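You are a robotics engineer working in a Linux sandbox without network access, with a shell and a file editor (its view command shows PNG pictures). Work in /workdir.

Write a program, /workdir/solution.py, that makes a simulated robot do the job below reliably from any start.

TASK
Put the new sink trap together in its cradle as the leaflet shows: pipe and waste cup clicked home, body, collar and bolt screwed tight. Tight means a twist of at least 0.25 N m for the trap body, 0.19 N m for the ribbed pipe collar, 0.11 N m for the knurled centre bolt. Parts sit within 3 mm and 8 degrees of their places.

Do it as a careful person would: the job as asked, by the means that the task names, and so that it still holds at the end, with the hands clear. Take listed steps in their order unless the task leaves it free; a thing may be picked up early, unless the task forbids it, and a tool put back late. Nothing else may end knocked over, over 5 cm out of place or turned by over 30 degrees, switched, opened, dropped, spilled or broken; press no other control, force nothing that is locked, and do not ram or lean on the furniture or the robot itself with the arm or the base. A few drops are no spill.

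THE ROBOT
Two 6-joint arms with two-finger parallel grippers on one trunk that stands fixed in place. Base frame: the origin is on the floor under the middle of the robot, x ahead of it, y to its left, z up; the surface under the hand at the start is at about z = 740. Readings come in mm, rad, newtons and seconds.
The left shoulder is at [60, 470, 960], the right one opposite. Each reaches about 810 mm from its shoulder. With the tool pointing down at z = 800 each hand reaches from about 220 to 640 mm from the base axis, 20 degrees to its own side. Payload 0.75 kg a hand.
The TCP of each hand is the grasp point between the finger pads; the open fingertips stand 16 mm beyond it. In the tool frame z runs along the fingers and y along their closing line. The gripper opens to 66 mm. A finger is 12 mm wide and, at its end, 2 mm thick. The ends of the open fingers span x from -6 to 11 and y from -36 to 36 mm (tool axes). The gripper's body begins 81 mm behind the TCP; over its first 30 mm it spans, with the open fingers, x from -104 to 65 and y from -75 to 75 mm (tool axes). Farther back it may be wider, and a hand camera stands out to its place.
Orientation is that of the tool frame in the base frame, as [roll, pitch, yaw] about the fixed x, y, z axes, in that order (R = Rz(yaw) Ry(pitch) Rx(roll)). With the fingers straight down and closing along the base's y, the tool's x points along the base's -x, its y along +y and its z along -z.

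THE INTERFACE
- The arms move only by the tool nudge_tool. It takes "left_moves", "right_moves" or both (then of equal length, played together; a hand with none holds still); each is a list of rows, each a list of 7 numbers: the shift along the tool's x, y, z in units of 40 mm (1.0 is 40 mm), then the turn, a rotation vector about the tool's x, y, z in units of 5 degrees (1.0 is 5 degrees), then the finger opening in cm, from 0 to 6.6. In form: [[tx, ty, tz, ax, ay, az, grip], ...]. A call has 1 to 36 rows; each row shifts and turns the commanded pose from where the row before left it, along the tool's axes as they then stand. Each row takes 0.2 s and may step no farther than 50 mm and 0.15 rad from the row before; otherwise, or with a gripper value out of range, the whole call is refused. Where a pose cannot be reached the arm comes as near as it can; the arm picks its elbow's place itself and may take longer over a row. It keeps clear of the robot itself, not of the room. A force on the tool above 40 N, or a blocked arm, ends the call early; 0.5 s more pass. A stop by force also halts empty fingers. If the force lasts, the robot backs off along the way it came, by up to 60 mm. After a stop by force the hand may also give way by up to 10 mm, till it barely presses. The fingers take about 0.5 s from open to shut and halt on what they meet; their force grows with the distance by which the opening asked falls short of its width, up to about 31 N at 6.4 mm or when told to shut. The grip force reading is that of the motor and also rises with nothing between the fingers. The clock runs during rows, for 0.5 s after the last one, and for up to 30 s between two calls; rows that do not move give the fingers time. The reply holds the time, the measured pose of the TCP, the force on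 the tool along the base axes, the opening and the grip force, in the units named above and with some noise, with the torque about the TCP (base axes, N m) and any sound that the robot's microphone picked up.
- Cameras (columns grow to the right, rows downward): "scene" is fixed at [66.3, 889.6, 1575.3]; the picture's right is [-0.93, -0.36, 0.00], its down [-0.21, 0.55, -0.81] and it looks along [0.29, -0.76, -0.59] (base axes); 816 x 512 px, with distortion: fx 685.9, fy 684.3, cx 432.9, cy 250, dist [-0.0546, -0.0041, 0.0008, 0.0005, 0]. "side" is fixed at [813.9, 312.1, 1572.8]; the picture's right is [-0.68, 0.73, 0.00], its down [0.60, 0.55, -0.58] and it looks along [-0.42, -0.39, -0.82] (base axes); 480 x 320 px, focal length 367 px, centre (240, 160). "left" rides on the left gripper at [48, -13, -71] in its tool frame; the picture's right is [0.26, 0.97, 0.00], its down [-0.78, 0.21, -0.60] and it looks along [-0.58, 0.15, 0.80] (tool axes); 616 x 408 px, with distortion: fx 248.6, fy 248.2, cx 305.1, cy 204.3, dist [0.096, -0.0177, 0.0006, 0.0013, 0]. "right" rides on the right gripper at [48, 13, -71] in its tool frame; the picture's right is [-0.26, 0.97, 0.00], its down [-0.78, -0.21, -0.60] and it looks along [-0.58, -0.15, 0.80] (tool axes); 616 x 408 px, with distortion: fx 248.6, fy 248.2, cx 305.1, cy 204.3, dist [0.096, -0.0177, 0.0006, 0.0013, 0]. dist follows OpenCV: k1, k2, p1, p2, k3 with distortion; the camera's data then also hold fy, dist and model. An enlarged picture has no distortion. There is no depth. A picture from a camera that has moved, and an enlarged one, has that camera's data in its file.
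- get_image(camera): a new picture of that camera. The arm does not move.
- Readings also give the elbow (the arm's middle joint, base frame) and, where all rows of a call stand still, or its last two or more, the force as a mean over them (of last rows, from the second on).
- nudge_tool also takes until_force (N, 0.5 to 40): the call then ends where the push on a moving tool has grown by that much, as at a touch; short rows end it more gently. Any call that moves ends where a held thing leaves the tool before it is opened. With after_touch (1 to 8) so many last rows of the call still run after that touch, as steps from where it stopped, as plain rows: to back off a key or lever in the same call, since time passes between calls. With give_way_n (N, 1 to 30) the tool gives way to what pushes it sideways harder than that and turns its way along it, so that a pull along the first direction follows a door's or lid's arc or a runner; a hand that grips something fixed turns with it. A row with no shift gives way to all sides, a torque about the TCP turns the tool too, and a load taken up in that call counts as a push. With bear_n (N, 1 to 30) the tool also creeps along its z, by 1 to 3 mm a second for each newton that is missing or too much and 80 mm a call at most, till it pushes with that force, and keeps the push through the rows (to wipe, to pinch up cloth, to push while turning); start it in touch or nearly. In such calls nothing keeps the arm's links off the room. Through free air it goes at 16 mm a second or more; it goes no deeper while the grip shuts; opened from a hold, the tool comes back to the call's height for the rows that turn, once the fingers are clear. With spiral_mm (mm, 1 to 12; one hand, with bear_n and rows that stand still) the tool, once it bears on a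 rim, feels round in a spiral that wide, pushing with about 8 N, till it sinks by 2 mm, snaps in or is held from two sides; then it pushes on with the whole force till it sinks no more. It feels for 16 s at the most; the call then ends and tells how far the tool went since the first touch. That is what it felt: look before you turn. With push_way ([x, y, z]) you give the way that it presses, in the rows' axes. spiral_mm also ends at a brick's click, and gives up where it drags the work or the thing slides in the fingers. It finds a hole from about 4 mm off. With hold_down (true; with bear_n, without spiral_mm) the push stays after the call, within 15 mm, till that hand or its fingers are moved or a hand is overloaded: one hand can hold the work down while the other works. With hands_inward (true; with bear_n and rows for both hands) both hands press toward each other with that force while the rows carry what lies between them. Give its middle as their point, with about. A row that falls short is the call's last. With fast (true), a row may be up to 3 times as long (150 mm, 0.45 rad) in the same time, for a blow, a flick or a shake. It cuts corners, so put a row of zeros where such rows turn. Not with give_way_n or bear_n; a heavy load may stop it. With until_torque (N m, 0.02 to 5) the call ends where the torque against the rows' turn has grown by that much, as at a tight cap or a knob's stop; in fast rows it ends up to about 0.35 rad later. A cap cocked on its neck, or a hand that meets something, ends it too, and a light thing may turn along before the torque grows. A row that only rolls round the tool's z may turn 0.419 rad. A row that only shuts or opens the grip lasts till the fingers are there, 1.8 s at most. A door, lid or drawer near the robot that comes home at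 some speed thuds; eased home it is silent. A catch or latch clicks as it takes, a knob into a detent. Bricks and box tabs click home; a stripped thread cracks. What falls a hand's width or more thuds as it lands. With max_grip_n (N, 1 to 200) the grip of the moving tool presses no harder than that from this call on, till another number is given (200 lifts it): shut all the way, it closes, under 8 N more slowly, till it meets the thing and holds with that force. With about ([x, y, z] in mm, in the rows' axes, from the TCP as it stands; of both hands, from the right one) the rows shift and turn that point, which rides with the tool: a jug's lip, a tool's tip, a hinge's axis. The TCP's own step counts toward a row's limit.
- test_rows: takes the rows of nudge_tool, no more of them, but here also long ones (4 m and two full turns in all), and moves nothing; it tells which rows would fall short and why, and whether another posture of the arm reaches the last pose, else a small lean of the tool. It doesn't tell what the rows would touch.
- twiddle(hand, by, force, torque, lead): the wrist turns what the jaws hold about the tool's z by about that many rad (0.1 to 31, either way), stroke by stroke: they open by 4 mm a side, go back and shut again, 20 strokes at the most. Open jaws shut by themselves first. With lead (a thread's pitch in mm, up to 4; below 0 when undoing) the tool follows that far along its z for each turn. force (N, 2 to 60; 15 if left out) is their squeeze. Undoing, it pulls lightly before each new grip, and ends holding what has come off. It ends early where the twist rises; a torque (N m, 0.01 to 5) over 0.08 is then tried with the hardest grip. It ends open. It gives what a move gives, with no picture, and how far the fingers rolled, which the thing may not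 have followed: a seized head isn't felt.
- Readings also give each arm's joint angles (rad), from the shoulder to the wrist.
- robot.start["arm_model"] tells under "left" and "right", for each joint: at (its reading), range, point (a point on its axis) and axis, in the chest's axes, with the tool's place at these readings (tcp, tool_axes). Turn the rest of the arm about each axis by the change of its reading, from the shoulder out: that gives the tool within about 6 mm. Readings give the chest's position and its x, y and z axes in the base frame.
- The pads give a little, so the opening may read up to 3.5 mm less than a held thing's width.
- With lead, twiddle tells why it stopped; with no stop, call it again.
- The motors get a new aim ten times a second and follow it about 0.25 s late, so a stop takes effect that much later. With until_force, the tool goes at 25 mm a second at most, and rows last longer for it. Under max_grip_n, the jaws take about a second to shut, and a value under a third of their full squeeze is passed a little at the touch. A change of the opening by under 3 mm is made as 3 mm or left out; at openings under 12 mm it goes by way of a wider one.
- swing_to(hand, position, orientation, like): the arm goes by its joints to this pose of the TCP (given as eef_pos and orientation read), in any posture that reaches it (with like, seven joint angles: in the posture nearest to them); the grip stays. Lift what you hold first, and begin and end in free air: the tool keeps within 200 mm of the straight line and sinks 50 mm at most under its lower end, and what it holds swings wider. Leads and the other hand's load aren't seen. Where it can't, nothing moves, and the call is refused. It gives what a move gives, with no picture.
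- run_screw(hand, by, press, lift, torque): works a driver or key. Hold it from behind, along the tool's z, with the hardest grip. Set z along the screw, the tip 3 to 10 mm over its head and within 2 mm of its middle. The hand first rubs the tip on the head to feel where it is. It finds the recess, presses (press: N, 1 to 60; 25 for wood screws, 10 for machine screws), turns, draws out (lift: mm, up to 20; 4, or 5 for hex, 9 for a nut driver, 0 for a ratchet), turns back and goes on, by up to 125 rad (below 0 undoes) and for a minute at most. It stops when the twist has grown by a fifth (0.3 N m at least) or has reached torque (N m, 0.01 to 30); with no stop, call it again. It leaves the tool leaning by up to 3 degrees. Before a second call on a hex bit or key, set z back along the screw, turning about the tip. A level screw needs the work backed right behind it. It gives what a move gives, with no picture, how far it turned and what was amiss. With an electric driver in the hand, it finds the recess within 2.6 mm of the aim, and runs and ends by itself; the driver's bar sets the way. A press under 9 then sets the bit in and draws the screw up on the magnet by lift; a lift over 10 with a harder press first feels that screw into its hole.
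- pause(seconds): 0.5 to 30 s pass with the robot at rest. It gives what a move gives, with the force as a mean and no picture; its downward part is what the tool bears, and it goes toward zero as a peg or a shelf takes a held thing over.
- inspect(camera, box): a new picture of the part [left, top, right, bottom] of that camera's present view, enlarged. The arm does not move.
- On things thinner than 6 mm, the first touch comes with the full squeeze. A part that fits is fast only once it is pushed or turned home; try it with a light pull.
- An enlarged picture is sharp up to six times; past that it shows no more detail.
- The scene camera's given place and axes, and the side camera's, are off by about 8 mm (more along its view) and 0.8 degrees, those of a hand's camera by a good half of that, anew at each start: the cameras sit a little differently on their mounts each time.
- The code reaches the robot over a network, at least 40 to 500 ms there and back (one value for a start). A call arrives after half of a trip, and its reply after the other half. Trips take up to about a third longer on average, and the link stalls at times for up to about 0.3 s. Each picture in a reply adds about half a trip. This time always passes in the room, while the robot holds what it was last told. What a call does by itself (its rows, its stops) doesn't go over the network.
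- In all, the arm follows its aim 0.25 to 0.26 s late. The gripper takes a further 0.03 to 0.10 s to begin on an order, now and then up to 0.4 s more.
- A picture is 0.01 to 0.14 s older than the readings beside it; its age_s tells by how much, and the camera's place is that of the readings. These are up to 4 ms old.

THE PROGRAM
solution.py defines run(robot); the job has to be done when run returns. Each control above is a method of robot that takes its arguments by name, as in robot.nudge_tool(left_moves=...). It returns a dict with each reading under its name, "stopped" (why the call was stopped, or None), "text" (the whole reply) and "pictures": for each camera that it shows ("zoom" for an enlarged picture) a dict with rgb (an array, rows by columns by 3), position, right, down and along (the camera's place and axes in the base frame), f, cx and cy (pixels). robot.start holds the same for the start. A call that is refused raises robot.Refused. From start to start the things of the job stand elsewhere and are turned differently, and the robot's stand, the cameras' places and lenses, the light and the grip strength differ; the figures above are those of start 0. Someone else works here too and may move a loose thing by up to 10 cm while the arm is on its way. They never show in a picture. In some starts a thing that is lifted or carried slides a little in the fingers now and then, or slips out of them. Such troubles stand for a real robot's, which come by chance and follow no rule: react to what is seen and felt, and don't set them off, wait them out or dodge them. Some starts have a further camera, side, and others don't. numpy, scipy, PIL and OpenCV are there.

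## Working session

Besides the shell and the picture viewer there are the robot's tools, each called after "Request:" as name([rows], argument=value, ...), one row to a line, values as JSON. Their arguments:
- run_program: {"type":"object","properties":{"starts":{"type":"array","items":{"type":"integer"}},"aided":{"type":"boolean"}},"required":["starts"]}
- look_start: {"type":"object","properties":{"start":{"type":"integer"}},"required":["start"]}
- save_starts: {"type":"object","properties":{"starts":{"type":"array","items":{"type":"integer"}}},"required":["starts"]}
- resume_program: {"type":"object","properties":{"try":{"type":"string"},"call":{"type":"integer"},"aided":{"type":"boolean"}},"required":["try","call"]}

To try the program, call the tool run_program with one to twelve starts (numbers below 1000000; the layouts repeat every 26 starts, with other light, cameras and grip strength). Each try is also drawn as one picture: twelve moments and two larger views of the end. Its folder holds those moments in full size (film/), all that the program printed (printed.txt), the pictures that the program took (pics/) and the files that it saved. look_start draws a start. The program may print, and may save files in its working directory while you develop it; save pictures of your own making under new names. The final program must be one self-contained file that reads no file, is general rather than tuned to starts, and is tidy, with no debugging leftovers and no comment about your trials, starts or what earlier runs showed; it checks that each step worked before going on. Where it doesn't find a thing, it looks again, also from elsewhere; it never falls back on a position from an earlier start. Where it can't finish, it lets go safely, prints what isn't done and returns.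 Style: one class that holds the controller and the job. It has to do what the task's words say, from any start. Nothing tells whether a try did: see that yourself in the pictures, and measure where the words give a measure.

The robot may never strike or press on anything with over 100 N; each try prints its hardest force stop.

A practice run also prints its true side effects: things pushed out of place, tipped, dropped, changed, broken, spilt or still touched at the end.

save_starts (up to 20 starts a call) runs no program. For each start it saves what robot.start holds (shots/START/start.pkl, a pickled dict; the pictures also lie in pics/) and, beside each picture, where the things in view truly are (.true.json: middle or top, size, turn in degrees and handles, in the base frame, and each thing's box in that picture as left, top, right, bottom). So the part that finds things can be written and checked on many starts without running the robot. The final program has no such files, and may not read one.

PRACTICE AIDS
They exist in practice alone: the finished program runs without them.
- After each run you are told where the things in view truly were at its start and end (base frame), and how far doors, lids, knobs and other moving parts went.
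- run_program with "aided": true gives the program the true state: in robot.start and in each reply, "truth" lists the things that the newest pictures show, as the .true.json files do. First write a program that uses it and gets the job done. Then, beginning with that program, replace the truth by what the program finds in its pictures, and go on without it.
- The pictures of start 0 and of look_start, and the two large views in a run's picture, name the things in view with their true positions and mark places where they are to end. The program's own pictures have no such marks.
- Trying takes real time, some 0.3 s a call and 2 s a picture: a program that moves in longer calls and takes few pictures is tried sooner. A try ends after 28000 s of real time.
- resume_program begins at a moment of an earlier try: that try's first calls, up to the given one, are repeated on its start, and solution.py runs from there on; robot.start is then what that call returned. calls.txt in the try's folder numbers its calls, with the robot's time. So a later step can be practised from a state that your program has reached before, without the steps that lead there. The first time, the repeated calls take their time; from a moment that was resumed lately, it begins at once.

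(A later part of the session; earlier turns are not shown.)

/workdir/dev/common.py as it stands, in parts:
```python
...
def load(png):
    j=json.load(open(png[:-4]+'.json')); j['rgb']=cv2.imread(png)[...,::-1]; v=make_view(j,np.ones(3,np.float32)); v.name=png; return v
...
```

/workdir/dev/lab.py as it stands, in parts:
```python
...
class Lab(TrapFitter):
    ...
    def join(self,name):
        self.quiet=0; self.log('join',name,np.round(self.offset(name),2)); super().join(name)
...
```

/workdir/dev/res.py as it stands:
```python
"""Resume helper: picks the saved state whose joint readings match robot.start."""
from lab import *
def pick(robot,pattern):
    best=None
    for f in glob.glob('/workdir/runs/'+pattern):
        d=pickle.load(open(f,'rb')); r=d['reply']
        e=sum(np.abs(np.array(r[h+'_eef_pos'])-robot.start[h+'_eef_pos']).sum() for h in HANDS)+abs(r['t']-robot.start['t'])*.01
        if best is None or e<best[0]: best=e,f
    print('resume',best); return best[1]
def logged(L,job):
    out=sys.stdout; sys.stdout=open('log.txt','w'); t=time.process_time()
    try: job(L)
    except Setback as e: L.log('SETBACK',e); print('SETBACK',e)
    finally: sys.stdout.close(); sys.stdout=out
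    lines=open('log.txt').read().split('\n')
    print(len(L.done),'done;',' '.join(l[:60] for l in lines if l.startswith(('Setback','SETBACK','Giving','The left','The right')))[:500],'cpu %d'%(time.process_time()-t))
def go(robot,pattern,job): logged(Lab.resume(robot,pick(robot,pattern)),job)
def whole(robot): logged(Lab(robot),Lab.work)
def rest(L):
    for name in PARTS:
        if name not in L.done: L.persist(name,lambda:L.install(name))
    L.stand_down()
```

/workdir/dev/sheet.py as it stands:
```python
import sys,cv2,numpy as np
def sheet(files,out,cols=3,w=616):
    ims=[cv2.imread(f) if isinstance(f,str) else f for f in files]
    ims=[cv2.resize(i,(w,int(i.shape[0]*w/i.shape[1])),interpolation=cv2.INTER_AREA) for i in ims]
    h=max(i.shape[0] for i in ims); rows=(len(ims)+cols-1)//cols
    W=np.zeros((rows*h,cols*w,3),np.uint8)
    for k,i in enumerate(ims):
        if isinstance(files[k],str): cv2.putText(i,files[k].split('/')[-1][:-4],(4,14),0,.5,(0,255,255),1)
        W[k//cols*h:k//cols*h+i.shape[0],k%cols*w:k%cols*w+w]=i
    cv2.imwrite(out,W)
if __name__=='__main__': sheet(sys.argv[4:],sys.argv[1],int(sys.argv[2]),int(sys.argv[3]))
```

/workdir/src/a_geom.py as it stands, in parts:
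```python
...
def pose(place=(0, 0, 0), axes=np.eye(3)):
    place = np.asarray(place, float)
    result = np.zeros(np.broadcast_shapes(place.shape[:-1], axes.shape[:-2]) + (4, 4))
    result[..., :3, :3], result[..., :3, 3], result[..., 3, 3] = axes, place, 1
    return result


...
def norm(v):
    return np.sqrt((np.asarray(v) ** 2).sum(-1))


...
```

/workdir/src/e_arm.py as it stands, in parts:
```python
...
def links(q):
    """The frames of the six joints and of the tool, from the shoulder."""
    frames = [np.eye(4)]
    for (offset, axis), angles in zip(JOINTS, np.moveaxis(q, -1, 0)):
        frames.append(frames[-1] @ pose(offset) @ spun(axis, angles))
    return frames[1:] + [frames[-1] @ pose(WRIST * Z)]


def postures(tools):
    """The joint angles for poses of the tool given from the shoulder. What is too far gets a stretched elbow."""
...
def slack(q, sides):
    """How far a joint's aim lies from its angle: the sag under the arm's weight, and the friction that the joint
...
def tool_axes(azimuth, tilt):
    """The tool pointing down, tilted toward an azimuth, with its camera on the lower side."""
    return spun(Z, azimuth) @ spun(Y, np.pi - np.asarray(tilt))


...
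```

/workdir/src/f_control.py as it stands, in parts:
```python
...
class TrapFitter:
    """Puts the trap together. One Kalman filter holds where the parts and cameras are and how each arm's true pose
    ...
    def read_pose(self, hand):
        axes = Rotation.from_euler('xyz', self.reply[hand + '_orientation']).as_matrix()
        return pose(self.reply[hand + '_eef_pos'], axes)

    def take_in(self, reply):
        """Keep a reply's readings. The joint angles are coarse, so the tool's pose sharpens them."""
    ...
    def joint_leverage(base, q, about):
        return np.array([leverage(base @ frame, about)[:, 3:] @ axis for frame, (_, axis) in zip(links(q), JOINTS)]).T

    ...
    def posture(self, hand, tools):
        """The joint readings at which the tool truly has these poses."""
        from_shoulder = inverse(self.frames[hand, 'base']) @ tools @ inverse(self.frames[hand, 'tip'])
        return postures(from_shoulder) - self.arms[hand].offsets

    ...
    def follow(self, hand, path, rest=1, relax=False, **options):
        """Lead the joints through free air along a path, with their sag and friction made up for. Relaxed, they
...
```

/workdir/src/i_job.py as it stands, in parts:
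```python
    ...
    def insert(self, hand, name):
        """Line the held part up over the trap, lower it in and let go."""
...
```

```bash
cd /workdir; cat > dev/t_servo.py <<'EOF'
from common import *
D=pickle.load(open('/workdir/runs/062_start107/servo.pkl','rb'))
np.set_printoptions(precision=1,suppress=True,linewidth=200)
for i,d in enumerate(D[:62]):
    if len(d['aims'])>1: print('travel',len(d['aims'])); continue
    a=d['aims'][-1]
    # lead = aim - sag - q
    l0=(d['aim0']-d['q0']-slack(d['q0'],0))*1000; l1=(a-d['q0']-slack(d['q0'],0))*1000; l2=(a-d['q1']-slack(d['q0'],0))*1000
    fr=(slack(d['q0'],1)-slack(d['q0'],0))*1000
    print(i,'dt %.1f'%(d['t1']-d['t0']),' | '.join('%5.1f %5.1f %5.1f'%(l1[j],(d['q1']-d['q0'])[j]*1000,l2[j]) for j in (0,1,2,4)), fr[1].round(1))
EOF
cd dev; python t_servo.py
```

```text
travel 15
1 dt 0.9   4.7   0.3   4.3 | -21.4  -2.9 -18.5 |  -2.2   0.4  -2.6 |   2.7  -3.2   5.8 20.5
2 dt 1.0   6.3   0.6   5.7 | -19.8  -1.4 -18.4 |  12.8  12.1   0.7 |  -4.3  -5.0   0.7 20.5
3 dt 1.0   7.2   3.7   3.4 |  13.1  -0.5  13.5 | -20.4  -5.7 -14.7 |  12.0   5.2   6.8 20.4
4 dt 0.9   3.6   0.3   3.3 |  27.2   1.9  25.3 | -18.1  -6.5 -11.6 |   8.1   2.9   5.2 20.4
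5 dt 1.0   1.1   0.3   0.8 |  25.4  -0.3  25.8 |   4.1   4.4  -0.3 |  -3.1  -4.5   1.4 20.5
6 dt 0.9  -2.2  -1.1  -1.1 |  25.9   1.0  24.9 |   0.2   3.3  -3.1 |   1.0  -2.7   3.7 20.5
7 dt 1.1  -6.0  -2.1  -3.9 | -21.5  -0.8 -20.8 |   3.3   1.6   1.7 |   3.0   0.6   2.4 20.5
8 dt 0.9  -5.9  -3.6  -2.3 | -26.8  -4.8 -22.0 |   7.7   2.5   5.1 |   2.8   1.3   1.5 20.4
9 dt 1.0  -0.7  -0.1  -0.6 | -26.6  -4.5 -22.1 |  11.8   3.2   8.5 |  -0.9   0.0  -0.9 20.4
10 dt 1.0   1.1   0.0   1.1 | -24.1  -3.8 -20.3 |  14.1   7.7   6.4 |  -4.6   0.6  -5.1 20.4
11 dt 1.0   2.6  -0.1   2.7 |  18.3  -0.1  18.4 | -10.8  -1.6  -9.2 |  -0.9  -2.0   1.1 20.3
12 dt 1.0   5.0   0.3   4.7 |  24.2  -0.1  24.2 |  -7.1   0.1  -7.2 |  -3.2  -7.8   4.6 20.4
13 dt 0.9   7.2   3.1   4.1 |  27.5   2.0  25.4 |  -9.4  -0.5  -8.9 |   1.7  -0.3   2.0 20.4
14 dt 1.0   1.0  -0.0   1.1 |  27.9   0.7  27.1 | -10.4   0.4 -10.7 |   1.1  -1.8   2.9 20.4
15 dt 0.9  -1.6   0.0  -1.6 |  28.7   1.0  27.7 | -11.7  -0.4 -11.3 |   2.4  -0.1   2.5 20.4
16 dt 1.0  -4.3  -2.4  -2.0 |  28.8   1.2  27.6 | -12.5  -0.7 -11.7 |   2.8   0.7   2.1 20.4
17 dt 1.0  -0.3  -0.2  -0.1 |  28.3   0.3  28.0 | -13.5  -0.3 -13.1 |   4.9  -0.3   5.1 20.4
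18 dt 0.9   2.1  -0.2   2.2 |  28.4   5.5  22.9 | -14.3  -7.9  -6.5 |   7.3   6.7   0.6 20.4
19 dt 1.0   6.5   1.5   5.0 |  28.0   3.8  24.2 | -18.2  -6.6 -11.6 |   9.3   2.9   6.3 20.4
20 dt 0.9   5.8   2.3   3.5 |  26.7   0.6  26.1 | -19.1  -2.4 -16.7 |  11.3   2.6   8.7 20.5
21 dt 1.0   0.9  -0.1   1.0 |  28.6   2.6  26.0 | -23.4  -8.9 -14.4 |  13.0   5.6   7.3 20.5
22 dt 1.0  -1.6  -0.1  -1.5 |  26.3   1.9  24.4 | -12.9  -0.6 -12.2 |   5.7   0.7   5.0 20.5
23 dt 0.9  -3.8  -1.2  -2.6 |  22.2   0.4  21.7 | -14.7  -2.9 -11.8 |   7.4   4.1   3.4 20.5
24 dt 1.0  -2.2  -0.9  -1.3 |  24.1   0.1  24.0 | -12.4  -1.8 -10.6 |   3.8   0.0   3.8 20.5
25 dt 1.0  -3.9  -3.4  -0.5 | -20.4   0.4 -20.7 |  13.4   8.8   4.6 |  -9.3  -4.1  -5.1 20.5
26 dt 0.9  -1.0  -0.3  -0.6 | -23.2  -0.7 -22.5 |   8.1   1.3   6.8 |  -6.2   0.3  -6.4 20.5
27 dt 1.1  -0.8  -0.8  -0.0 | -24.1  -4.0 -20.1 |   8.7   5.6   3.1 |  -6.7   0.1  -6.8 20.5
28 dt 0.9   1.2   0.5   0.7 |   8.2  -0.4   8.6 | -13.7   0.4 -14.1 |  -1.8 -10.9   9.1 20.5
29 dt 1.0  -0.0  -0.4   0.4 | -20.3   0.1 -20.4 |   5.4  -2.7   8.2 |   1.9   7.1  -5.2 20.5
30 dt 1.0  -0.2  -0.8   0.6 | -21.1  -1.0 -20.1 |  12.4   7.2   5.2 |  -8.7   0.3  -9.0 20.5
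31 dt 1.0   7.9   3.2   4.7 |  26.4   0.3  26.1 | -19.5  -5.3 -14.2 |   2.3  -0.1   2.4 20.5
32 dt 0.9   7.9   1.9   5.9 |  32.1   6.0  26.1 | -23.1  -8.9 -14.2 |   5.2   0.5   4.7 20.5
33 dt 1.0   6.8   0.1   6.7 |  27.0   0.5  26.5 | -14.6  -1.2 -13.4 |   3.4   0.0   3.3 20.5
34 dt 1.0   7.4   1.0   6.4 |  26.7  -0.1  26.8 |  -7.1   0.6  -7.7 |  -0.5  -1.4   0.8 20.5
35 dt 0.9   5.4   0.4   5.0 |  25.1   0.4  24.7 |   0.8   1.3  -0.5 |  -2.7  -2.9   0.2 20.5
36 dt 1.0   3.9   0.3   3.5 |  11.3   0.8  10.5 |   2.3  -0.0   2.3 |  -0.7  -0.1  -0.6 20.5
37 dt 1.0  -3.4   0.1  -3.5 | -22.0  -3.8 -18.2 |   9.2  12.4  -3.1 |  -1.8  -2.7   0.9 20.5
38 dt 0.9  -6.0  -3.9  -2.1 | -19.4  -0.7 -18.7 | -20.1  -6.1 -14.0 |  11.5   6.6   4.9 20.5
39 dt 1.0  -3.3  -1.4  -1.9 | -19.9  -0.6 -19.3 | -15.3  -1.4 -13.9 |   7.5   1.2   6.2 20.5
40 dt 0.9  -2.0  -0.3  -1.6 | -20.5  -1.0 -19.4 | -11.2  -0.2 -11.0 |   6.9   0.2   6.7 20.5
41 dt 1.0  -0.9  -0.4  -0.5 | -20.4  -3.9 -16.5 |  -2.3   3.6  -5.9 |   4.6  -3.4   8.0 20.5
42 dt 1.0   0.1  -0.0   0.2 | -13.4  -0.5 -12.9 |   0.7   0.1   0.6 |   0.9   3.1  -2.2 20.4
43 dt 0.9   8.6   3.0   5.6 | -18.5  -0.7 -17.8 |   2.8   0.4   2.4 |  -1.4   0.2  -1.6 20.4
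44 dt 1.0   8.8   4.3   4.5 | -20.9  -1.9 -19.0 |   5.1   4.5   0.6 |  -0.8  -0.4  -0.4 20.4
45 dt 0.9   4.6   1.0   3.6 | -19.8  -0.7 -19.1 | -13.8   0.2 -14.0 |   7.5   0.5   7.0 20.4
46 dt 1.0   1.4   0.2   1.2 | -19.4  -1.1 -18.3 | -18.2  -7.7 -10.5 |  10.2   5.7   4.5 20.4
47 dt 0.9  -1.1  -1.0  -0.1 | -19.1  -2.2 -16.9 |   8.0  10.9  -2.9 |  -5.5 -10.7   5.1 20.4
48 dt 1.0  -1.8  -0.2  -1.6 | -17.1  -0.6 -16.4 |  -3.4   0.6  -4.0 |   5.9   0.3   5.6 20.4
travel 9
50 dt 1.0  -7.0  -3.5  -3.5 | -22.0  -2.6 -19.3 |   9.4   1.6   7.8 |  -3.1   0.7  -3.9 19.3
51 dt 1.0  -7.9  -4.1  -3.8 | -21.9  -2.5 -19.4 |  11.1   1.0  10.2 |  -4.8  -0.4  -4.3 19.3
52 dt 0.9  -7.9  -4.2  -3.7 | -22.1  -2.8 -19.3 |  15.2   5.7   9.5 |  -6.9   0.2  -7.0 19.3
53 dt 1.0  -5.8  -2.8  -2.9 | -19.8  -0.8 -19.0 |   9.7   0.8   8.9 |  -6.5  -0.4  -6.1 19.2
54 dt 0.9  -3.1  -0.1  -3.0 | -19.0  -0.5 -18.5 |   8.2   0.2   8.0 |  -5.8   0.3  -6.0 19.2
55 dt 1.0  -3.1  -0.2  -3.0 | -14.0  -0.6 -13.5 |   7.0   0.3   6.7 |  -6.4  -0.5  -5.9 19.2
56 dt 1.0   7.1   2.8   4.2 |  -0.9  -1.4   0.5 |  -4.7   1.4  -6.1 |  -1.9  -1.6  -0.3 19.2
57 dt 0.9   8.8   5.6   3.2 |  19.9   0.6  19.3 | -11.2  -3.0  -8.2 |   3.7   2.4   1.3 19.2
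58 dt 1.0   7.8   6.1   1.7 |  25.8   2.2  23.6 | -10.8  -7.0  -3.8 |   2.1   6.9  -4.8 19.2
59 dt 0.9   3.8   0.7   3.1 |  25.2   3.0  22.2 |  -2.0  -2.7   0.7 |  -9.6  -0.4  -9.2 19.2
60 dt 1.0   4.7   3.4   1.3 |  13.1  -0.4  13.5 |  13.3  -0.7  14.0 | -13.1   0.5 -13.6 19.3
61 dt 1.0  -0.6   0.2  -0.8 |   5.0   0.6   4.4 |  18.7   6.8  11.8 | -16.3  -6.1 -10.2 19.3
```

```bash
cd /workdir/dev; cat > t_servo.py <<'EOF'
from common import *
D=pickle.load(open('/workdir/runs/062_start107/servo.pkl','rb'))
np.set_printoptions(precision=2,suppress=True,linewidth=200)
G=[];
for d in D:
    if len(d['aims'])>1: G.append([])
    else: G[-1].append(d)
G=[g for g in G if len(g)>10]
for g in G:
    A=np.array([d['aims'][-1] for d in g])*1000; Q=np.array([d['q1'] for d in g])*1000; dQ=np.array([d['q1']-d['q0'] for d in g])*1000; dA=np.array([d['aims'][-1]-d['aim0'] for d in g])*1000
    L=A-Q
    print(g[0]['hand'],Q[0]/1000)
    for j in range(6):
        m=np.abs(dQ[:,j])>1.5
        oth=[k for k in range(6) if k!=j]
        for nm,F in (('plain',np.c_[np.sign(dQ[:,j]),np.ones(len(g))]),('lead',np.c_[np.sign(dQ[:,j]),np.ones(len(g)),L[:,oth]]),('dA',np.c_[np.sign(dQ[:,j]),np.ones(len(g)),dA])):
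            if m.sum()<10: continue
            c=np.linalg.lstsq(F[m],L[m,j],rcond=None)[0]; print('  j',j+1,nm,m.sum(),c,'rms %.2f'%np.std(L[m,j]-F[m]@c))
EOF
python t_servo.py; sed -n 1,12p ../runs/062_start107/calls.txt; tail -3 ../runs/062_start107/calls.txt
```

```text
left [-0.79  0.48  1.17  0.13  0.88 -0.15]
  j 1 plain 13 [3.36 1.22] rms 0.95
  j 1 lead 13 [ 2.49  1.41 -0.02 -0.08 -0.42 -0.14 -0.04] rms 0.56
  j 1 dA 13 [ 2.48  1.36  0.95  0.   -0.04  0.17 -0.12 -0.5 ] rms 0.60
  j 2 plain 16 [ 22.11 -24.86] rms 1.57
  j 2 lead 16 [ 19.81 -28.68  -0.    -0.38   0.04  -0.06   0.09] rms 0.67
  j 2 dA 16 [ 22.06 -25.03  -3.39   0.04   0.08  -2.19  -0.15   1.48] rms 1.33
  j 3 plain 28 [  6.16 -10.68] rms 5.05
  j 3 lead 28 [  3.42 -10.73  -0.12  -0.07  -0.49  -0.83  -0.35] rms 2.95
  j 3 dA 28 [  3.89 -10.93   4.94  -0.06   0.24   2.67   0.15  -2.11] rms 3.96
  j 4 plain 16 [0.78 2.37] rms 2.20
  j 4 lead 16 [-1.69  2.13 -0.83 -0.03 -0.05  0.05 -0.29] rms 1.19
  j 4 dA 16 [ 0.98  2.06 -0.33 -0.03  0.33  1.31  0.86  0.96] rms 1.41
  j 5 plain 24 [0.36 3.32] rms 3.82
  j 5 lead 24 [-0.94 -3.55 -0.37 -0.03 -0.65 -0.27  0.24] rms 1.71
  j 5 dA 24 [-1.31  3.55 -3.26  0.05  0.2  -3.37  0.56  0.75] rms 2.34
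  j 6 plain 21 [ 2.03 -3.06] rms 3.63
  j 6 lead 21 [ 0.2  -1.14  0.59  0.01  0.07 -0.59  0.06] rms 1.65
  j 6 dA 21 [ 2.86 -2.04  2.38  0.1  -0.31  0.05 -0.86 -1.86] rms 1.93
left [-0.66  0.44  1.63  0.03  0.66  0.03]
  j 1 plain 22 [ 2.51 -0.07] rms 0.97
  j 1 lead 22 [ 2.02 -0.24  0.    0.01 -0.39  0.04 -0.15] rms 0.57
  j 1 dA 22 [ 2.09  0.06 -0.1  -0.01 -0.09 -0.35 -0.12 -0.03] rms 0.75
  j 2 plain 14 [ 21.48 -23.43] rms 1.02
  j 2 lead 14 [ 21.58 -22.38  -0.14   0.07  -0.09   0.25   0.  ] rms 0.50
  j 2 dA 14 [ 22.25 -23.12  -1.59   0.19   0.33  -2.34   0.58  -0.12] rms 0.29
  j 3 plain 25 [ 7.81 -3.1 ] rms 3.09
  j 3 lead 25 [ 5.2  -8.47  0.3  -0.06 -0.04 -0.8  -0.3 ] rms 0.82
  j 3 dA 25 [ 8.16 -2.99  0.51 -0.24 -0.51  0.02 -0.74 -0.18] rms 2.27
  j 4 plain 24 [-0.47 -3.7 ] rms 3.90
  j 4 lead 24 [-1.14 -0.5  -0.66 -0.    0.07  0.16 -0.54] rms 1.42
  j 4 dA 24 [-0.49 -3.48  1.87 -0.04  0.22  3.31  0.56  0.08] rms 2.77
  j 5 plain 26 [ 1.43 -5.67] rms 3.94
  j 5 lead 26 [-0.65 -8.57  0.41 -0.04 -0.4  -0.64 -0.64] rms 2.34
  j 5 dA 26 [-0.14 -5.45 -0.16  0.12  0.34 -0.25  1.15  0.12] rms 2.98
  j 6 plain 28 [0.34 2.44] rms 4.21
  j 6 lead 28 [ 2.57 -1.92 -1.3  -0.01 -0.07 -1.21 -0.14] rms 1.74
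  j 6 dA 28 [-0.26  2.49  0.38 -0.02 -0.3   0.18 -0.77 -0.  ] rms 3.80
right [0.75 0.47 1.18 0.   0.86 0.05]
  j 1 plain 15 [ 3.27 -0.68] rms 0.88
  j 1 lead 15 [ 2.41 -0.66  0.   -0.01 -0.34  0.02  0.04] rms 0.45
  j 1 dA 15 [ 2.59 -0.53  0.13 -0.02 -0.04 -0.49  0.04 -0.24] rms 0.64
  j 2 plain 15 [ 22.49 -34.88] rms 1.81
  j 2 lead 15 [ 20.99 -33.58   0.3   -0.22  -0.07   0.11  -0.61] rms 0.97
  j 2 dA 15 [ 22.05 -34.88   0.3    0.11   0.06   0.62   0.07  -0.53] rms 1.23
  j 3 plain 35 [6.15 1.47] rms 6.32
  j 3 lead 35 [ 3.76 -5.52 -0.2  -0.06 -0.06 -0.87  0.47] rms 2.80
  j 3 dA 35 [ 3.81  1.6   1.67 -0.09  0.4  -1.39  0.32 -1.61] rms 4.81
  j 4 plain 19 [ 0.67 -1.76] rms 2.40
  j 4 lead 19 [-2.24  0.27 -0.59  0.03  0.05  0.01 -0.71] rms 0.80
  j 4 dA 19 [-0.49 -2.52 -1.75 -0.03 -0.17 -0.5  -0.15  0.61] rms 1.64
  j 5 plain 34 [ 1.61 -3.74] rms 5.04
  j 5 lead 34 [-0.71 -4.63  0.06 -0.04 -0.58 -0.55 -0.49] rms 3.18
  j 5 dA 34 [ 0.84 -3.87 -3.76  0.09  0.16  6.98  0.52  6.6 ] rms 4.38
  j 6 plain 23 [2.46 1.48] rms 2.52
  j 6 lead 23 [ 0.17  1.15  0.3   0.02  0.03 -0.75 -0.01] rms 1.28
  j 6 dA 23 [ 1.26  1.69  0.82 -0.02  0.06 -1.27  0.1  -1.  ] rms 1.75
right [0.56 0.1  2.15 0.01 0.47 0.06]
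  j 1 plain 20 [2.17 1.06] rms 1.49
  j 1 lead 20 [ 2.52  4.28  0.04  0.04 -0.31  0.09  0.03] rms 0.83
  j 1 dA 20 [ 1.05  1.33  1.43  0.01  0.14  1.16  0.03 -0.07] rms 1.22
  j 2 plain 24 [ 17.77 -17.63] rms 1.53
  j 2 lead 24 [ 18.38 -18.14   0.12  -0.02  -0.09   0.13  -0.1 ] rms 1.40
  j 2 dA 24 [ 16.7  -17.4    0.28   0.1    0.03   0.18  -0.14  -0.02] rms 1.33
  j 3 plain 27 [ 6.08 -5.99] rms 3.03
  j 3 lead 27 [ 5.28 -4.03  0.02 -0.06 -0.05 -0.64  0.13] rms 2.29
  j 3 dA 27 [ 3.9  -6.44  2.1  -0.08  0.16  2.25 -0.38  0.1 ] rms 2.23
  j 4 plain 28 [-1.22  8.35] rms 4.42
  j 4 lead 28 [-0.73  4.14  0.09  0.04 -0.04 -0.3  -0.74] rms 1.57
  j 4 dA 28 [-1.93  8.38 -5.32  0.08  0.08 -3.12  0.37  1.68] rms 3.78
  j 5 plain 28 [1.67 1.05] rms 2.55
  j 5 lead 28 [ 0.23 -0.82  0.16 -0.02 -0.29 -0.11 -0.12] rms 2.03
  j 5 dA 28 [ 0.67  0.97 -3.87  0.13  0.08 -2.52  0.52  1.18] rms 2.18
  j 6 plain 33 [-0.73 -7.23] rms 5.44
  j 6 lead 33 [-0.17  2.15  0.65  0.06  0.08 -0.92 -0.22] rms 1.82
  j 6 dA 33 [-1.62 -7.14  8.09 -0.12 -0.19  5.88 -0.95 -1.57] rms 4.50
1 5.8 s nudge_tool
2 6.1 s inspect
3 8.6 s nudge_tool
4 8.9 s inspect
5 9.2 s get_image
6 11.8 s nudge_tool
7 12.0 s inspect
8 15.2 s nudge_tool
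9 15.5 s inspect
10 18.0 s nudge_tool
11 18.3 s inspect
12 18.7 s get_image
467 677.2 s nudge_tool
468 678.1 s nudge_tool
469 679.1 s nudge_tool
```

```bash
cd /workdir; cat > solution.py <<'EOF'
import sys; sys.path.insert(0,'/workdir/dev')
from res import *
def job(L):
    data=[]; old=L.play
    def play(hand,aims,**o):
        a=L.arms[hand]; rec=dict(hand=hand,aim0=a.aim.copy(),q0=a.q.copy(),t0=L.reply['t'],aims=np.array(aims),sides=a.sides.copy()); r=old(hand,aims,**o)
        rec.update(q1=a.q.copy(),t1=L.reply['t'],raw=np.delete(L.reply[hand+'_joint angles'],2)*JOINT_SIGNS[hand],pose=L.read_pose(hand)); data.append(rec); return r
    L.play=play
    hand='left'; g=pose((480,100,960))@tool_axes(-.7,.5); a=L.arms[hand]
    L.follow(hand,np.linspace(a.q,L.posture(hand,g),12)[1:],relax=True)
    for j,s in ((4,8),(2,10),(1,15),(3,8),(5,8),(0,6)):
        for k in (1,1,1,0,-1,-1,-1,-1,-1,-1,0,1,1,1):
            L.play(hand,(a.aim+np.eye(6)[j]*s*k/1000)[None])
    pickle.dump(data,open('servo.pkl','wb'))
def run(robot): logged(Lab(robot),job)
EOF
```

```text
(no output)
```

Request:
run_program(starts=[0])

```text
start 0: the program ran to its end; ended at 70 s after 85 calls; force stops 0; side effects: none; picture: runs/063_start0/film.png
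truly, at the start (base frame, mm): red bowl seal middle [400.0, 135.0, 761.0], turned -90.0 degrees; blue pipe washer middle [535.0, 155.0, 762.0], turned -90.0 degrees; black waste gasket middle [395.0, -180.0, 761.0], turned -90.0 degrees; waste flange middle [432.0, -384.0, 752.0], turned 83.0 degrees; domed stopper middle [621.0, -272.0, 761.0], turned 25.0 degrees; trap body middle [351.0, 257.0, 790.0], turned 91.0 degrees; tail pipe middle [581.0, 76.0, 797.0], turned -137.0 degrees; ribbed pipe collar middle [489.0, -90.0, 761.0], turned -108.0 degrees; waste cup middle [511.0, 87.0, 773.0], turned -76.0 degrees; knurled centre bolt middle [635.0, 23.0, 770.0], turned -77.0 degrees; trap bowl middle [525.0, -5.0, 778.0], turned -90.0 degrees; teal trap board middle [480.0, -5.0, 755.0], turned -90.0 degrees
truly, at the end (base frame, mm): red bowl seal middle [400.0, 135.0, 761.0], turned -90.0 degrees; blue pipe washer middle [535.0, 155.0, 762.0], turned -90.0 degrees; black waste gasket middle [395.0, -180.0, 761.0], turned -90.0 degrees; waste flange middle [432.0, -384.0, 752.0], turned 83.0 degrees; domed stopper middle [621.0, -272.0, 761.0], turned 25.0 degrees; trap body middle [351.0, 257.0, 790.0], turned 91.0 degrees; tail pipe middle [581.0, 76.0, 797.0], turned -137.0 degrees; ribbed pipe collar middle [489.0, -90.0, 761.0], turned -108.0 degrees; waste cup middle [511.0, 87.0, 773.0], turned -76.0 degrees; knurled centre bolt middle [635.0, 23.0, 770.0], turned -77.0 degrees; trap bowl middle [525.0, -5.0, 778.0], turned -90.0 degrees; teal trap board middle [480.0, -5.0, 755.0], turned -90.0 degrees; leaflet middle [762.0, -7.0, 873.0], turned -91.0 degrees
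0 done;  cpu 0
```

```bash
cd /workdir/dev; cat > t_servo2.py <<'EOF'
from common import *
D=pickle.load(open('/workdir/runs/063_start0/servo.pkl','rb'))
np.set_printoptions(precision=1,suppress=True,linewidth=200,formatter={'float':lambda x:'%6.1f'%x})
a0=D[0]['aims'][-1]; q0=D[0]['q1']; print(q0*1000)
for i,d in enumerate(D[1:]):
    if i%14==0: print()
    print((d['aims'][-1]-a0)*1000,(d['q1']-q0)*1000,(d['raw']-q0)*1000)
EOF
python t_servo2.py
```

```text
[-728.0  413.3 1421.2   19.0  810.6  -34.9]

[  -1.3    6.2   -0.0    1.3    5.1    0.8] [  -0.1    0.7    1.1   -1.9   10.5    1.8] [   0.0    1.7   -0.2   -2.0    9.4    1.9]
[  -1.3    6.2   -0.0    1.3   13.1    0.8] [   0.4   -0.1    3.4   -1.6   10.2    1.8] [   0.0    1.7    2.8   -2.0    9.4    1.9]
[  -1.3    6.2   -0.0    1.3   21.1    0.8] [   0.2    0.7    2.7   -1.9   22.4    1.9] [   0.0    1.7    2.8   -2.0   22.4    1.9]
[  -1.3    6.2   -0.0    1.3   21.1    0.8] [   0.4    0.6    2.6   -1.9   22.2    1.9] [   0.0    0.7    2.8   -2.0   22.4    1.9]
[  -1.3    6.2   -0.0    1.3   13.1    0.8] [   0.4    0.5    1.9   -1.9   22.8    1.9] [   0.0    0.7    0.8   -2.0   22.4    1.9]
[  -1.3    6.2   -0.0    1.3    5.1    0.8] [   0.3    0.4    1.1   -1.9   22.6    1.9] [   0.0    0.7    0.8   -2.0   22.4    1.9]
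[  -1.3    6.2   -0.0    1.3   -2.9    0.8] [   0.3   -0.1    0.8    0.2    8.5    2.0] [   0.0    0.7    0.8    0.0    8.4    1.9]
[  -1.3    6.2   -0.0    1.3  -10.9    0.8] [   0.3    0.0    0.3    0.1    6.8    1.7] [   0.0    0.7   -0.2    0.0    6.4    1.9]
[  -1.3    6.2   -0.0    1.3  -18.9    0.8] [   0.2   -0.7    0.6   -3.3   -2.2    3.5] [   0.0    0.7   -0.2   -3.0   -2.6    3.9]
[  -1.3    6.2   -0.0    1.3  -26.9    0.8] [  -0.0    0.2   -0.3   -2.4  -19.9    4.2] [   0.0    0.7   -0.2   -2.0  -19.6    4.9]
[  -1.3    6.2   -0.0    1.3  -26.9    0.8] [  -0.0   -0.1    0.4   -2.3  -21.1    4.2] [   0.0    0.7   -0.2   -2.0  -21.6    4.9]
[  -1.3    6.2   -0.0    1.3  -18.9    0.8] [   0.1    0.2    0.2   -2.4  -19.5   -3.9] [   0.0    0.7   -0.2   -2.0  -19.6   -3.1]
[  -1.3    6.2   -0.0    1.3  -10.9    0.8] [   0.3   -1.1    1.6    1.6  -10.7   -7.6] [   0.0    0.7    0.8    2.0  -11.6   -7.1]
[  -1.3    6.2   -0.0    1.3   -2.9    0.8] [   0.3   -0.1    0.5   -3.0    1.2    1.6] [   0.0    0.7    0.8   -3.0    1.4    1.9]

[  -1.3    6.2   10.0    1.3   -2.9    0.8] [   0.4   -1.3    5.7   -3.1    3.3    3.5] [   0.0    0.7    4.8   -3.0    2.4    3.9]
[  -1.3    6.2   20.0    1.3   -2.9    0.8] [   0.7   -1.6   19.3   -3.1   -0.3    3.5] [   0.0   -1.3   18.8   -3.0   -0.6    3.9]
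[  -1.3    6.2   30.0    1.3   -2.9    0.8] [   0.6   -2.0   28.0   -3.4   -2.3    3.5] [   0.0   -1.3   27.8   -3.0   -2.6    3.9]
[  -1.3    6.2   30.0    1.3   -2.9    0.8] [   0.5   -1.9   28.6   -3.4   -2.1    3.5] [   0.0   -1.3   27.8   -3.0   -2.6    3.9]
[  -1.3    6.2   20.0    1.3   -2.9    0.8] [   0.8   -1.7   27.6    0.2    1.1    2.0] [   0.0   -1.3   27.8    0.0    1.4    1.9]
[  -1.3    6.2   10.0    1.3   -2.9    0.8] [   0.2   -1.4   12.4    0.0    9.1    1.7] [   0.0    0.7   11.8    0.0    8.4    1.9]
[  -1.3    6.2   -0.0    1.3   -2.9    0.8] [   0.1   -1.6    7.7   -3.2    5.7    3.5] [   0.0    0.7    6.8   -3.0    4.4    3.9]
[  -1.3    6.2  -10.0    1.3   -2.9    0.8] [   0.3   -1.0    0.3   -3.3    4.9    3.6] [   0.0    0.7   -0.2   -3.0    4.4    3.9]
[  -1.3    6.2  -20.0    1.3   -2.9    0.8] [   0.2   -0.7  -14.4   -0.2    6.5    3.4] [   0.0    0.7  -14.2    0.0    6.4    3.9]
[  -1.3    6.2  -30.0    1.3   -2.9    0.8] [   0.0   -0.4  -27.6   -3.4    7.0    3.6] [   0.0    0.7  -28.2   -3.0    6.4    3.9]
[  -1.3    6.2  -30.0    1.3   -2.9    0.8] [   0.1   -0.6  -30.1   -3.4    8.6    3.6] [   0.0    0.7  -30.2   -3.0    8.4    3.9]
[  -1.3    6.2  -20.0    1.3   -2.9    0.8] [   0.3   -1.3  -20.4   -3.0    5.6    3.6] [   0.0    0.7  -21.2   -3.0    4.4    3.9]
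[  -1.3    6.2  -10.0    1.3   -2.9    0.8] [   0.0   -1.2   -9.3   -3.1   -2.7    3.5] [   0.0    0.7   -9.2   -3.0   -2.6    3.9]
[  -1.3    6.2   -0.0    1.3   -2.9    0.8] [   0.2   -1.9   -3.5   -3.1   -2.1    3.5] [   0.0   -1.3   -4.2   -3.0   -2.6    3.9]

[  -1.3   21.2   -0.0    1.3   -2.9    0.8] [   0.7   -1.9    0.6   -0.1   -2.1    3.3] [   0.0   -1.3   -0.2    0.0   -2.6    3.9]
[  -1.3   36.2   -0.0    1.3   -2.9    0.8] [  -0.5   10.8    0.4    4.6   -0.5  -10.5] [   0.0   10.7   -0.2    5.0   -0.6  -10.1]
[  -1.3   51.2   -0.0    1.3   -2.9    0.8] [  -0.6   26.6   -0.1    1.7    4.9   -2.5] [   0.0   28.7   -0.2    2.0    4.4   -2.1]
[  -1.3   51.2   -0.0    1.3   -2.9    0.8] [  -0.5   28.1    0.1    1.7    6.8   -2.5] [   0.0   29.7   -0.2    2.0    6.4   -2.1]
[  -1.3   36.2   -0.0    1.3   -2.9    0.8] [  -0.5   28.6   -0.0    3.9    6.5   -3.1] [   0.0   29.7   -0.2    4.0    6.4   -3.1]
[  -1.3   21.2   -0.0    1.3   -2.9    0.8] [  -0.7   28.7   -0.1    1.3    6.5   -3.7] [   0.0   29.7   -0.2    2.0    6.4   -3.1]
[  -1.3    6.2   -0.0    1.3   -2.9    0.8] [  -0.3   21.0   -0.1   -0.0    8.1   -3.3] [   0.0   21.7   -0.2    0.0    8.4   -3.1]
[  -1.3   -8.8   -0.0    1.3   -2.9    0.8] [  -0.5    3.1    1.2    1.5    5.3   -2.4] [   0.0    3.7   -0.2    2.0    4.4   -2.1]
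[  -1.3  -23.8   -0.0    1.3   -2.9    0.8] [   1.9  -10.7    1.2   -5.2    5.0    3.3] [   2.0  -10.3   -0.2   -5.0    4.4    3.9]
[  -1.3  -38.8   -0.0    1.3   -2.9    0.8] [   1.9  -27.6    1.4   -2.4    3.2    3.3] [   2.0  -26.3    0.8   -2.0    2.4    3.9]
[  -1.3  -38.8   -0.0    1.3   -2.9    0.8] [   1.9  -28.0    1.7   -2.4    2.7    3.3] [   2.0  -27.3    0.8   -2.0    2.4    3.9]
[  -1.3  -23.8   -0.0    1.3   -2.9    0.8] [   2.1  -28.6    7.8   -2.3   -1.7    3.4] [   2.0  -27.3    6.8   -2.0   -2.6    3.9]
[  -1.3   -8.8   -0.0    1.3   -2.9    0.8] [   2.0  -28.7    7.8   -0.5    0.3    3.5] [   2.0  -27.3    6.8    0.0   -0.6    3.9]
[  -1.3    6.2   -0.0    1.3   -2.9    0.8] [   1.9  -24.7    7.7   -2.7   -1.9    2.0] [   2.0  -24.3    6.8   -3.0   -2.6    1.9]

[  -1.3    6.2   -0.0    9.3   -2.9    0.8] [   2.0  -24.4    7.9   -1.6   -1.8    2.3] [   2.0  -24.3    6.8   -2.0   -2.6    1.9]
[  -1.3    6.2   -0.0   17.3   -2.9    0.8] [   1.0  -19.5    8.1   19.4    0.2   -5.1] [   0.0  -19.3    6.8   19.0   -0.6   -5.1]
[  -1.3    6.2   -0.0   25.3   -2.9    0.8] [   0.6  -18.9    7.2   21.0    3.1   -5.3] [   0.0  -17.3    6.8   21.0    2.4   -5.1]
[  -1.3    6.2   -0.0   25.3   -2.9    0.8] [   0.7  -18.8    7.0   21.0    3.0   -5.2] [   0.0  -17.3    6.8   21.0    2.4   -5.1]
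[  -1.3    6.2   -0.0   17.3   -2.9    0.8] [   0.7  -18.7    6.6   21.0    2.9   -5.2] [   0.0  -17.3    6.8   21.0    2.4   -5.1]
[  -1.3    6.2   -0.0    9.3   -2.9    0.8] [   0.9  -18.0    3.8   13.9    7.3   -5.3] [   0.0  -17.3    2.8   14.0    6.4   -5.1]
[  -1.3    6.2   -0.0    1.3   -2.9    0.8] [   0.4  -17.7    3.9    1.9    4.7   -3.4] [   0.0  -17.3    2.8    2.0    4.4   -3.1]
[  -1.3    6.2   -0.0   -6.7   -2.9    0.8] [   0.5  -16.9    1.9   -4.7    7.2   -3.3] [   0.0  -15.3    0.8   -5.0    6.4   -3.1]
[  -1.3    6.2   -0.0  -14.7   -2.9    0.8] [   0.6  -17.2    2.1  -16.3    5.3   -0.6] [   0.0  -15.3    0.8  -16.0    4.4   -0.1]
[  -1.3    6.2   -0.0  -22.7   -2.9    0.8] [   0.4  -16.3   -0.7  -19.2    9.2   -2.3] [   0.0  -15.3   -2.2  -19.0    8.4   -2.1]
[  -1.3    6.2   -0.0  -22.7   -2.9    0.8] [   0.5  -15.7   -1.7  -20.8    8.6   -1.9] [   0.0  -15.3   -2.2  -21.0    8.4   -2.1]
[  -1.3    6.2   -0.0  -14.7   -2.9    0.8] [   0.5  -15.4   -2.4  -20.8    8.7   -1.9] [   0.0  -13.3   -2.2  -21.0    8.4   -2.1]
[  -1.3    6.2   -0.0   -6.7   -2.9    0.8] [   0.5  -15.6   -2.8   -8.6    9.4   -3.3] [   0.0  -13.3   -4.2   -9.0    8.4   -3.1]
[  -1.3    6.2   -0.0    1.3   -2.9    0.8] [   0.5  -15.1   -3.4    3.9    9.1   -7.3] [   0.0  -13.3   -4.2    4.0    8.4   -7.1]

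[  -1.3    6.2   -0.0    1.3   -2.9    8.8] [   0.2  -15.2   -3.1    1.9    7.6   -0.3] [   0.0  -13.3   -4.2    2.0    6.4   -0.1]
[  -1.3    6.2   -0.0    1.3   -2.9   16.8] [   0.5  -14.6   -2.9   -0.0   12.2    8.6] [   0.0  -13.3   -4.2    0.0   11.4    8.9]
[  -1.3    6.2   -0.0    1.3   -2.9   24.8] [  -0.2  -14.9   -2.2   -0.5    4.0   17.1] [   0.0  -13.3   -4.2    0.0    2.4   17.9]
[  -1.3    6.2   -0.0    1.3   -2.9   24.8] [  -0.3  -14.9   -1.3   -0.5    3.4   17.1] [   0.0  -13.3   -2.2    0.0    2.4   17.9]
[  -1.3    6.2   -0.0    1.3   -2.9   16.8] [  -0.3  -14.7   -1.3   -0.5    3.3   17.1] [   0.0  -13.3   -2.2    0.0    2.4   17.9]
[  -1.3    6.2   -0.0    1.3   -2.9    8.8] [  -0.2  -14.3   -1.3    3.7    3.2    6.8] [   0.0  -13.3   -2.2    4.0    2.4    6.9]
[  -1.3    6.2   -0.0    1.3   -2.9    0.8] [  -0.2  -14.2   -1.0    1.5    3.2    1.3] [   0.0  -13.3   -2.2    2.0    2.4    1.9]
[  -1.3    6.2   -0.0    1.3   -2.9   -7.2] [   0.2  -13.6   -1.0   -1.7    2.9   -2.0] [   0.0  -13.3   -2.2   -2.0    2.4   -2.1]
[  -1.3    6.2   -0.0    1.3   -2.9  -15.2] [   0.2  -13.4   -1.1   -2.9    5.0  -10.5] [   0.0  -12.3   -2.2   -3.0    4.4  -10.1]
[  -1.3    6.2   -0.0    1.3   -2.9  -23.2] [   0.2  -13.7   -0.3    1.8    4.8  -23.5] [   0.0  -12.3   -0.2    2.0    4.4  -23.1]
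[  -1.3    6.2   -0.0    1.3   -2.9  -23.2] [   0.3  -13.5   -0.0    1.8    4.8  -23.4] [   0.0  -12.3   -0.2    2.0    4.4  -23.1]
[  -1.3    6.2   -0.0    1.3   -2.9  -15.2] [   0.1  -13.5    0.2    3.3    4.8  -24.8] [   0.0  -12.3   -0.2    4.0    4.4  -24.1]
[  -1.3    6.2   -0.0    1.3   -2.9   -7.2] [  -0.1  -13.3    0.1   -0.4    4.7  -16.6] [   0.0  -12.3   -0.2    0.0    4.4  -16.1]
[  -1.3    6.2   -0.0    1.3   -2.9    0.8] [  -0.2  -13.2    0.5    1.5    2.0  -12.4] [   0.0  -12.3   -0.2    2.0    1.4  -12.1]

[   4.7    6.2   -0.0    1.3   -2.9    0.8] [   5.0  -13.1    0.8    0.1    2.1   -0.5] [   4.0  -12.3   -0.2    0.0    1.4   -0.1]
[  10.7    6.2   -0.0    1.3   -2.9    0.8] [   9.1  -13.4    0.8   -1.9    2.2   -0.6] [   9.0  -12.3   -0.2   -2.0    1.4   -0.1]
[  16.7    6.2   -0.0    1.3   -2.9    0.8] [  15.7  -12.8    0.4   -1.8    1.8   -0.2] [  16.0  -12.3   -0.2   -2.0    1.4   -0.1]
[  16.7    6.2   -0.0    1.3   -2.9    0.8] [  15.8  -12.7    0.6   -1.8    1.8   -0.2] [  16.0  -12.3   -0.2   -2.0    1.4   -0.1]
[  10.7    6.2   -0.0    1.3   -2.9    0.8] [  14.0  -12.9    1.7    0.1    1.7   -7.3] [  14.0  -12.3    0.8    0.0    1.4   -7.1]
[   4.7    6.2   -0.0    1.3   -2.9    0.8] [   8.6  -12.2    1.7    0.2    1.4   -6.8] [   9.0  -12.3    0.8    0.0    1.4   -7.1]
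[  -1.3    6.2   -0.0    1.3   -2.9    0.8] [   3.4  -13.0    1.9   -0.2    2.2   -5.1] [   4.0  -12.3    0.8    0.0    1.4   -5.1]
[  -7.3    6.2   -0.0    1.3   -2.9    0.8] [  -1.8  -12.6    1.9    0.0    2.1   -3.6] [  -2.0  -12.3    0.8    0.0    1.4   -3.1]
[ -13.3    6.2   -0.0    1.3   -2.9    0.8] [ -10.3  -12.4    1.7   -0.1    2.7   -2.2] [ -10.0  -12.3    0.8    0.0    2.4   -2.1]
[ -19.3    6.2   -0.0    1.3   -2.9    0.8] [ -14.4  -13.0    2.1   -0.6    3.5   -0.5] [ -14.0  -12.3    0.8    0.0    2.4   -0.1]
[ -19.3    6.2   -0.0    1.3   -2.9    0.8] [ -15.2  -12.9    1.7   -0.3    3.5   -0.8] [ -16.0  -12.3   -0.2    0.0    2.4   -0.1]
[ -13.3    6.2   -0.0    1.3   -2.9    0.8] [ -12.8  -12.9    1.7   -2.3    3.3    3.6] [ -12.0  -12.3   -0.2   -2.0    2.4    3.9]
[  -7.3    6.2   -0.0    1.3   -2.9    0.8] [  -7.5  -11.9    0.1   -2.0    4.6    0.1] [  -7.0  -10.3   -0.2   -2.0    4.4   -0.1]
[  -1.3    6.2   -0.0    1.3   -2.9    0.8] [  -2.7  -11.9    0.0   -1.9    4.5   -0.0] [  -3.0  -10.3   -0.2   -2.0    4.4   -0.1]
```

```bash
cd /workdir/dev; cat > t_servo3.py <<'EOF'
from common import *
from scipy.optimize import differential_evolution
D=pickle.load(open('/workdir/runs/063_start0/servo.pkl','rb'))
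np.set_printoptions(precision=1,suppress=True,linewidth=200,formatter={'float':lambda x:'%6.1f'%x})
A=np.array([d['aims'][-1] for d in D]); Q=np.array([d['q1'] for d in D]); T=links(A)[6]
E=Rotation.from_matrix(T[:,:3,:3]).as_euler('xyz'); print(E[0]*1000)
def sim(aims):
    # best deadband per joint
    tot=[]
    for j in range(6):
        best=1e9
        f=np.array([[2,2.7,3.4],[19,20,21],[4,5,6.5],[1.5,2.5,3.5],[1.5,2.5,3.5],[1.5,2.5,3.5]][j])[:,None]/1000
        off=np.mean(aims[:,j]-Q[:,j])
        pred=np.clip(Q[:-1,j],aims[1:,j]-off-f,aims[1:,j]-off+f)
        tot.append(np.sqrt(((pred-Q[1:,j])**2).mean(1)).min()*1000)
    return np.array(tot)
print('plain',sim(A))
def quant(kind,step,ph,pstep=0,pp=0):
    R=Rotation.from_matrix(T[:,:3,:3])
    if kind=='euler': e=np.unwrap(R.as_euler('xyz'),axis=0); R2=Rotation.from_euler('xyz',np.round(e/step+ph)*step-ph*step)
    P=T[:,:3,3]
    if pstep: P=np.round(P/pstep+pp)*pstep-pp*pstep
    return postures(pose(P,R2.as_matrix()))
for step in (0.005,0.00873,0.01,0.0125,0.01745):
    r=differential_evolution(lambda ph:(sim(quant('euler',step,ph))**2).sum(),[(0,1)]*3,maxiter=15,popsize=10,seed=0,polish=False)
    print(step,r.x*100,sim(quant('euler',step,r.x)))
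for ps in (1,2,3,4):
    r=differential_evolution(lambda ph:(sim(quant('euler',1e-6,0,ps,ph))**2).sum(),[(0,1)]*3,maxiter=15,popsize=10,seed=0,polish=False)
    print('pos',ps,r.x*100,sim(quant('euler',1e-6,0,ps,r.x)))
EOF
python t_servo3.py
```

```text
[-3140.6  532.2 2442.1]
plain [   0.5    2.1    1.6    2.3    2.7    2.9]
0.005 [  42.2    5.2   53.3] [   0.5    2.2    1.6    2.3    2.6    3.0]
0.00873 [  80.9   46.2   66.6] [   0.5    2.3    1.8    2.3    3.2    3.3]
0.01 [   8.0   39.5   15.0] [   0.5    2.4    1.8    2.5    3.2    3.5]
0.0125 [  22.9   77.7   99.9] [   0.6    2.2    2.0    3.4    3.6    4.3]
0.01745 [  42.4   64.3   39.0] [   0.7    2.3    2.4    4.8    4.9    5.4]
pos 1 [  42.1   92.2    4.4] [   0.5    1.9    1.5    2.3    2.6    2.8]
pos 2 [  49.5   18.0   99.9] [   0.5    1.9    1.7    2.3    2.7    2.8]
pos 3 [  52.0   32.6   22.4] [   0.6    1.8    2.3    2.2    2.9    2.8]
pos 4 [  78.0   33.0   24.2] [   0.9    1.8    2.8    2.2    3.1    3.1]
```

```bash
cd /workdir/dev; cat > t_servo4.py <<'EOF'
from common import *
from scipy.optimize import differential_evolution
D=pickle.load(open('/workdir/runs/063_start0/servo.pkl','rb'))
np.set_printoptions(precision=1,suppress=True,linewidth=200,formatter={'float':lambda x:'%6.1f'%x})
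A=np.array([d['aims'][-1] for d in D]); Q=np.array([d['q1'] for d in D])
q0=Q.mean(0); T=links(q0)[6]; J=TrapFitter.joint_leverage(np.eye(4),q0,T[:3,3]); J[:3]/=1000
print(np.linalg.svd(J)[1]*1000)
def sim(aims,show=False):
    tot=[]
    for j in range(6):
        f=np.array([[2,2.7,3.4],[19,20,21],[4,5,6.5],[1.5,2.5,3.5],[1.5,2.5,3.5],[1.5,2.5,3.5]][j])[:,None,None]/1000
        off=np.mean(aims[:,j]-Q[:,j])+np.arange(-4,5)[:,None]/1000
        pred=np.clip(Q[:-1,j],aims[1:,j]-off-f,aims[1:,j]-off+f)
        tot.append(np.sqrt(((pred-Q[1:,j])**2).mean(-1)).min()*1000)
    return np.array(tot)
print('plain',sim(A))
def ik(p,seed,sub):
    lam,w,tp,tr=np.exp(p); W=np.r_[1,1,1,w,w,w]; Jw=J*W[:,None]; K=Jw.T@np.linalg.inv(Jw@Jw.T+lam**2*np.eye(6))*W
    out=[A[0]]; q=A[0].copy()
    for i in range(1,len(A)):
        for s in range(1,sub+1):
            a=A[i-1]+(A[i]-A[i-1])*s/sub
            if seed: q=Q[i-1].copy()
            for it in range(60):
                e=J@(a-q)
                if norm(e[:3])<tp and norm(e[3:])<tr: break
                q=q+K@e
        out.append(q)
    return np.array(out)
for seed,sub in ((0,1),(0,2),(1,1)):
    r=differential_evolution(lambda p:(sim(ik(p,seed,sub))**2).sum(),np.log([(0.003,.5),(.02,1.5),(.0002,.005),(.002,.05)]),maxiter=15,popsize=10,seed=0,polish=False)
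    print(seed,sub,np.exp(r.x)*1000,sim(ik(r.x,seed,sub)))
# linear analysis of residual in cartesian
L=(A-Q-np.mean(A-Q,0))
EOF
time python t_servo4.py
```

```text
[1852.3 1522.9  981.8  338.7  225.6  137.6]
plain [   0.5    1.2    1.5    2.3    2.7    2.8]
0 1 [   4.7   63.2    2.6    8.1] [   0.5    1.2    1.5    2.2    2.5    2.8]
0 2 [  44.9  903.7    0.8    6.9] [   0.5    1.2    1.5    2.3    2.5    2.8]
1 1 [  10.6   36.8    2.5    2.2] [   0.5    1.2    1.5    2.3    2.6    2.8]
real	0m5.976s
user	0m6.020s
sys	0m0.059s
```

```bash
cd /workdir; cat > solution.py <<'EOF'
import sys; sys.path.insert(0,'/workdir/dev')
from res import *
def job(L):
    data=[]
    hand='left'; g=pose((480,100,960))@tool_axes(-.7,.5); a=L.arms[hand]
    L.follow(hand,np.linspace(a.q,L.posture(hand,g),12)[1:],relax=True)
    for j,s in ((5,0.0015/(5*DEG)),(4,0.0015/(5*DEG)),(1,0.3/40)):
        for k in [1]*26+[-1]*18:
            row=[0.]*6+[6.6]; row[j]=s*k; L.take_in(L.robot.nudge_tool(left_moves=[row])); data.append((j,k,a.q.copy(),L.read_pose(hand)))
    pickle.dump(data,open('servo.pkl','wb'))
def run(robot): logged(Lab(robot),job)
EOF
```

```text
(no output)
```

Request:
run_program(starts=[0])

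```text
start 0: the program ran to its end; ended at 107 s after 133 calls; force stops 0; side effects: none; picture: runs/064_start0/film.png
truly, at the start (base frame, mm): red bowl seal middle [400.0, 135.0, 761.0], turned -90.0 degrees; blue pipe washer middle [535.0, 155.0, 762.0], turned -90.0 degrees; black waste gasket middle [395.0, -180.0, 761.0], turned -90.0 degrees; waste flange middle [432.0, -384.0, 752.0], turned 83.0 degrees; domed stopper middle [621.0, -272.0, 761.0], turned 25.0 degrees; trap body middle [351.0, 257.0, 790.0], turned 91.0 degrees; tail pipe middle [581.0, 76.0, 797.0], turned -137.0 degrees; ribbed pipe collar middle [489.0, -90.0, 761.0], turned -108.0 degrees; waste cup middle [511.0, 87.0, 773.0], turned -76.0 degrees; knurled centre bolt middle [635.0, 23.0, 770.0], turned -77.0 degrees; trap bowl middle [525.0, -5.0, 778.0], turned -90.0 degrees; teal trap board middle [480.0, -5.0, 755.0], turned -90.0 degrees
truly, at the end (base frame, mm): red bowl seal middle [400.0, 135.0, 761.0], turned -90.0 degrees; blue pipe washer middle [535.0, 155.0, 762.0], turned -90.0 degrees; black waste gasket middle [395.0, -180.0, 761.0], turned -90.0 degrees; waste flange middle [432.0, -384.0, 752.0], turned 83.0 degrees; domed stopper middle [621.0, -272.0, 761.0], turned 25.0 degrees; trap body middle [351.0, 257.0, 790.0], turned 91.0 degrees; tail pipe middle [581.0, 76.0, 797.0], turned -137.0 degrees; ribbed pipe collar middle [489.0, -90.0, 761.0], turned -108.0 degrees; waste cup middle [511.0, 87.0, 773.0], turned -76.0 degrees; knurled centre bolt middle [635.0, 23.0, 770.0], turned -77.0 degrees; trap bowl middle [525.0, -5.0, 778.0], turned -90.0 degrees; teal trap board middle [480.0, -5.0, 755.0], turned -90.0 degrees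; leaflet middle [762.0, -7.0, 873.0], turned -91.0 degrees
0 done;  cpu 0
```

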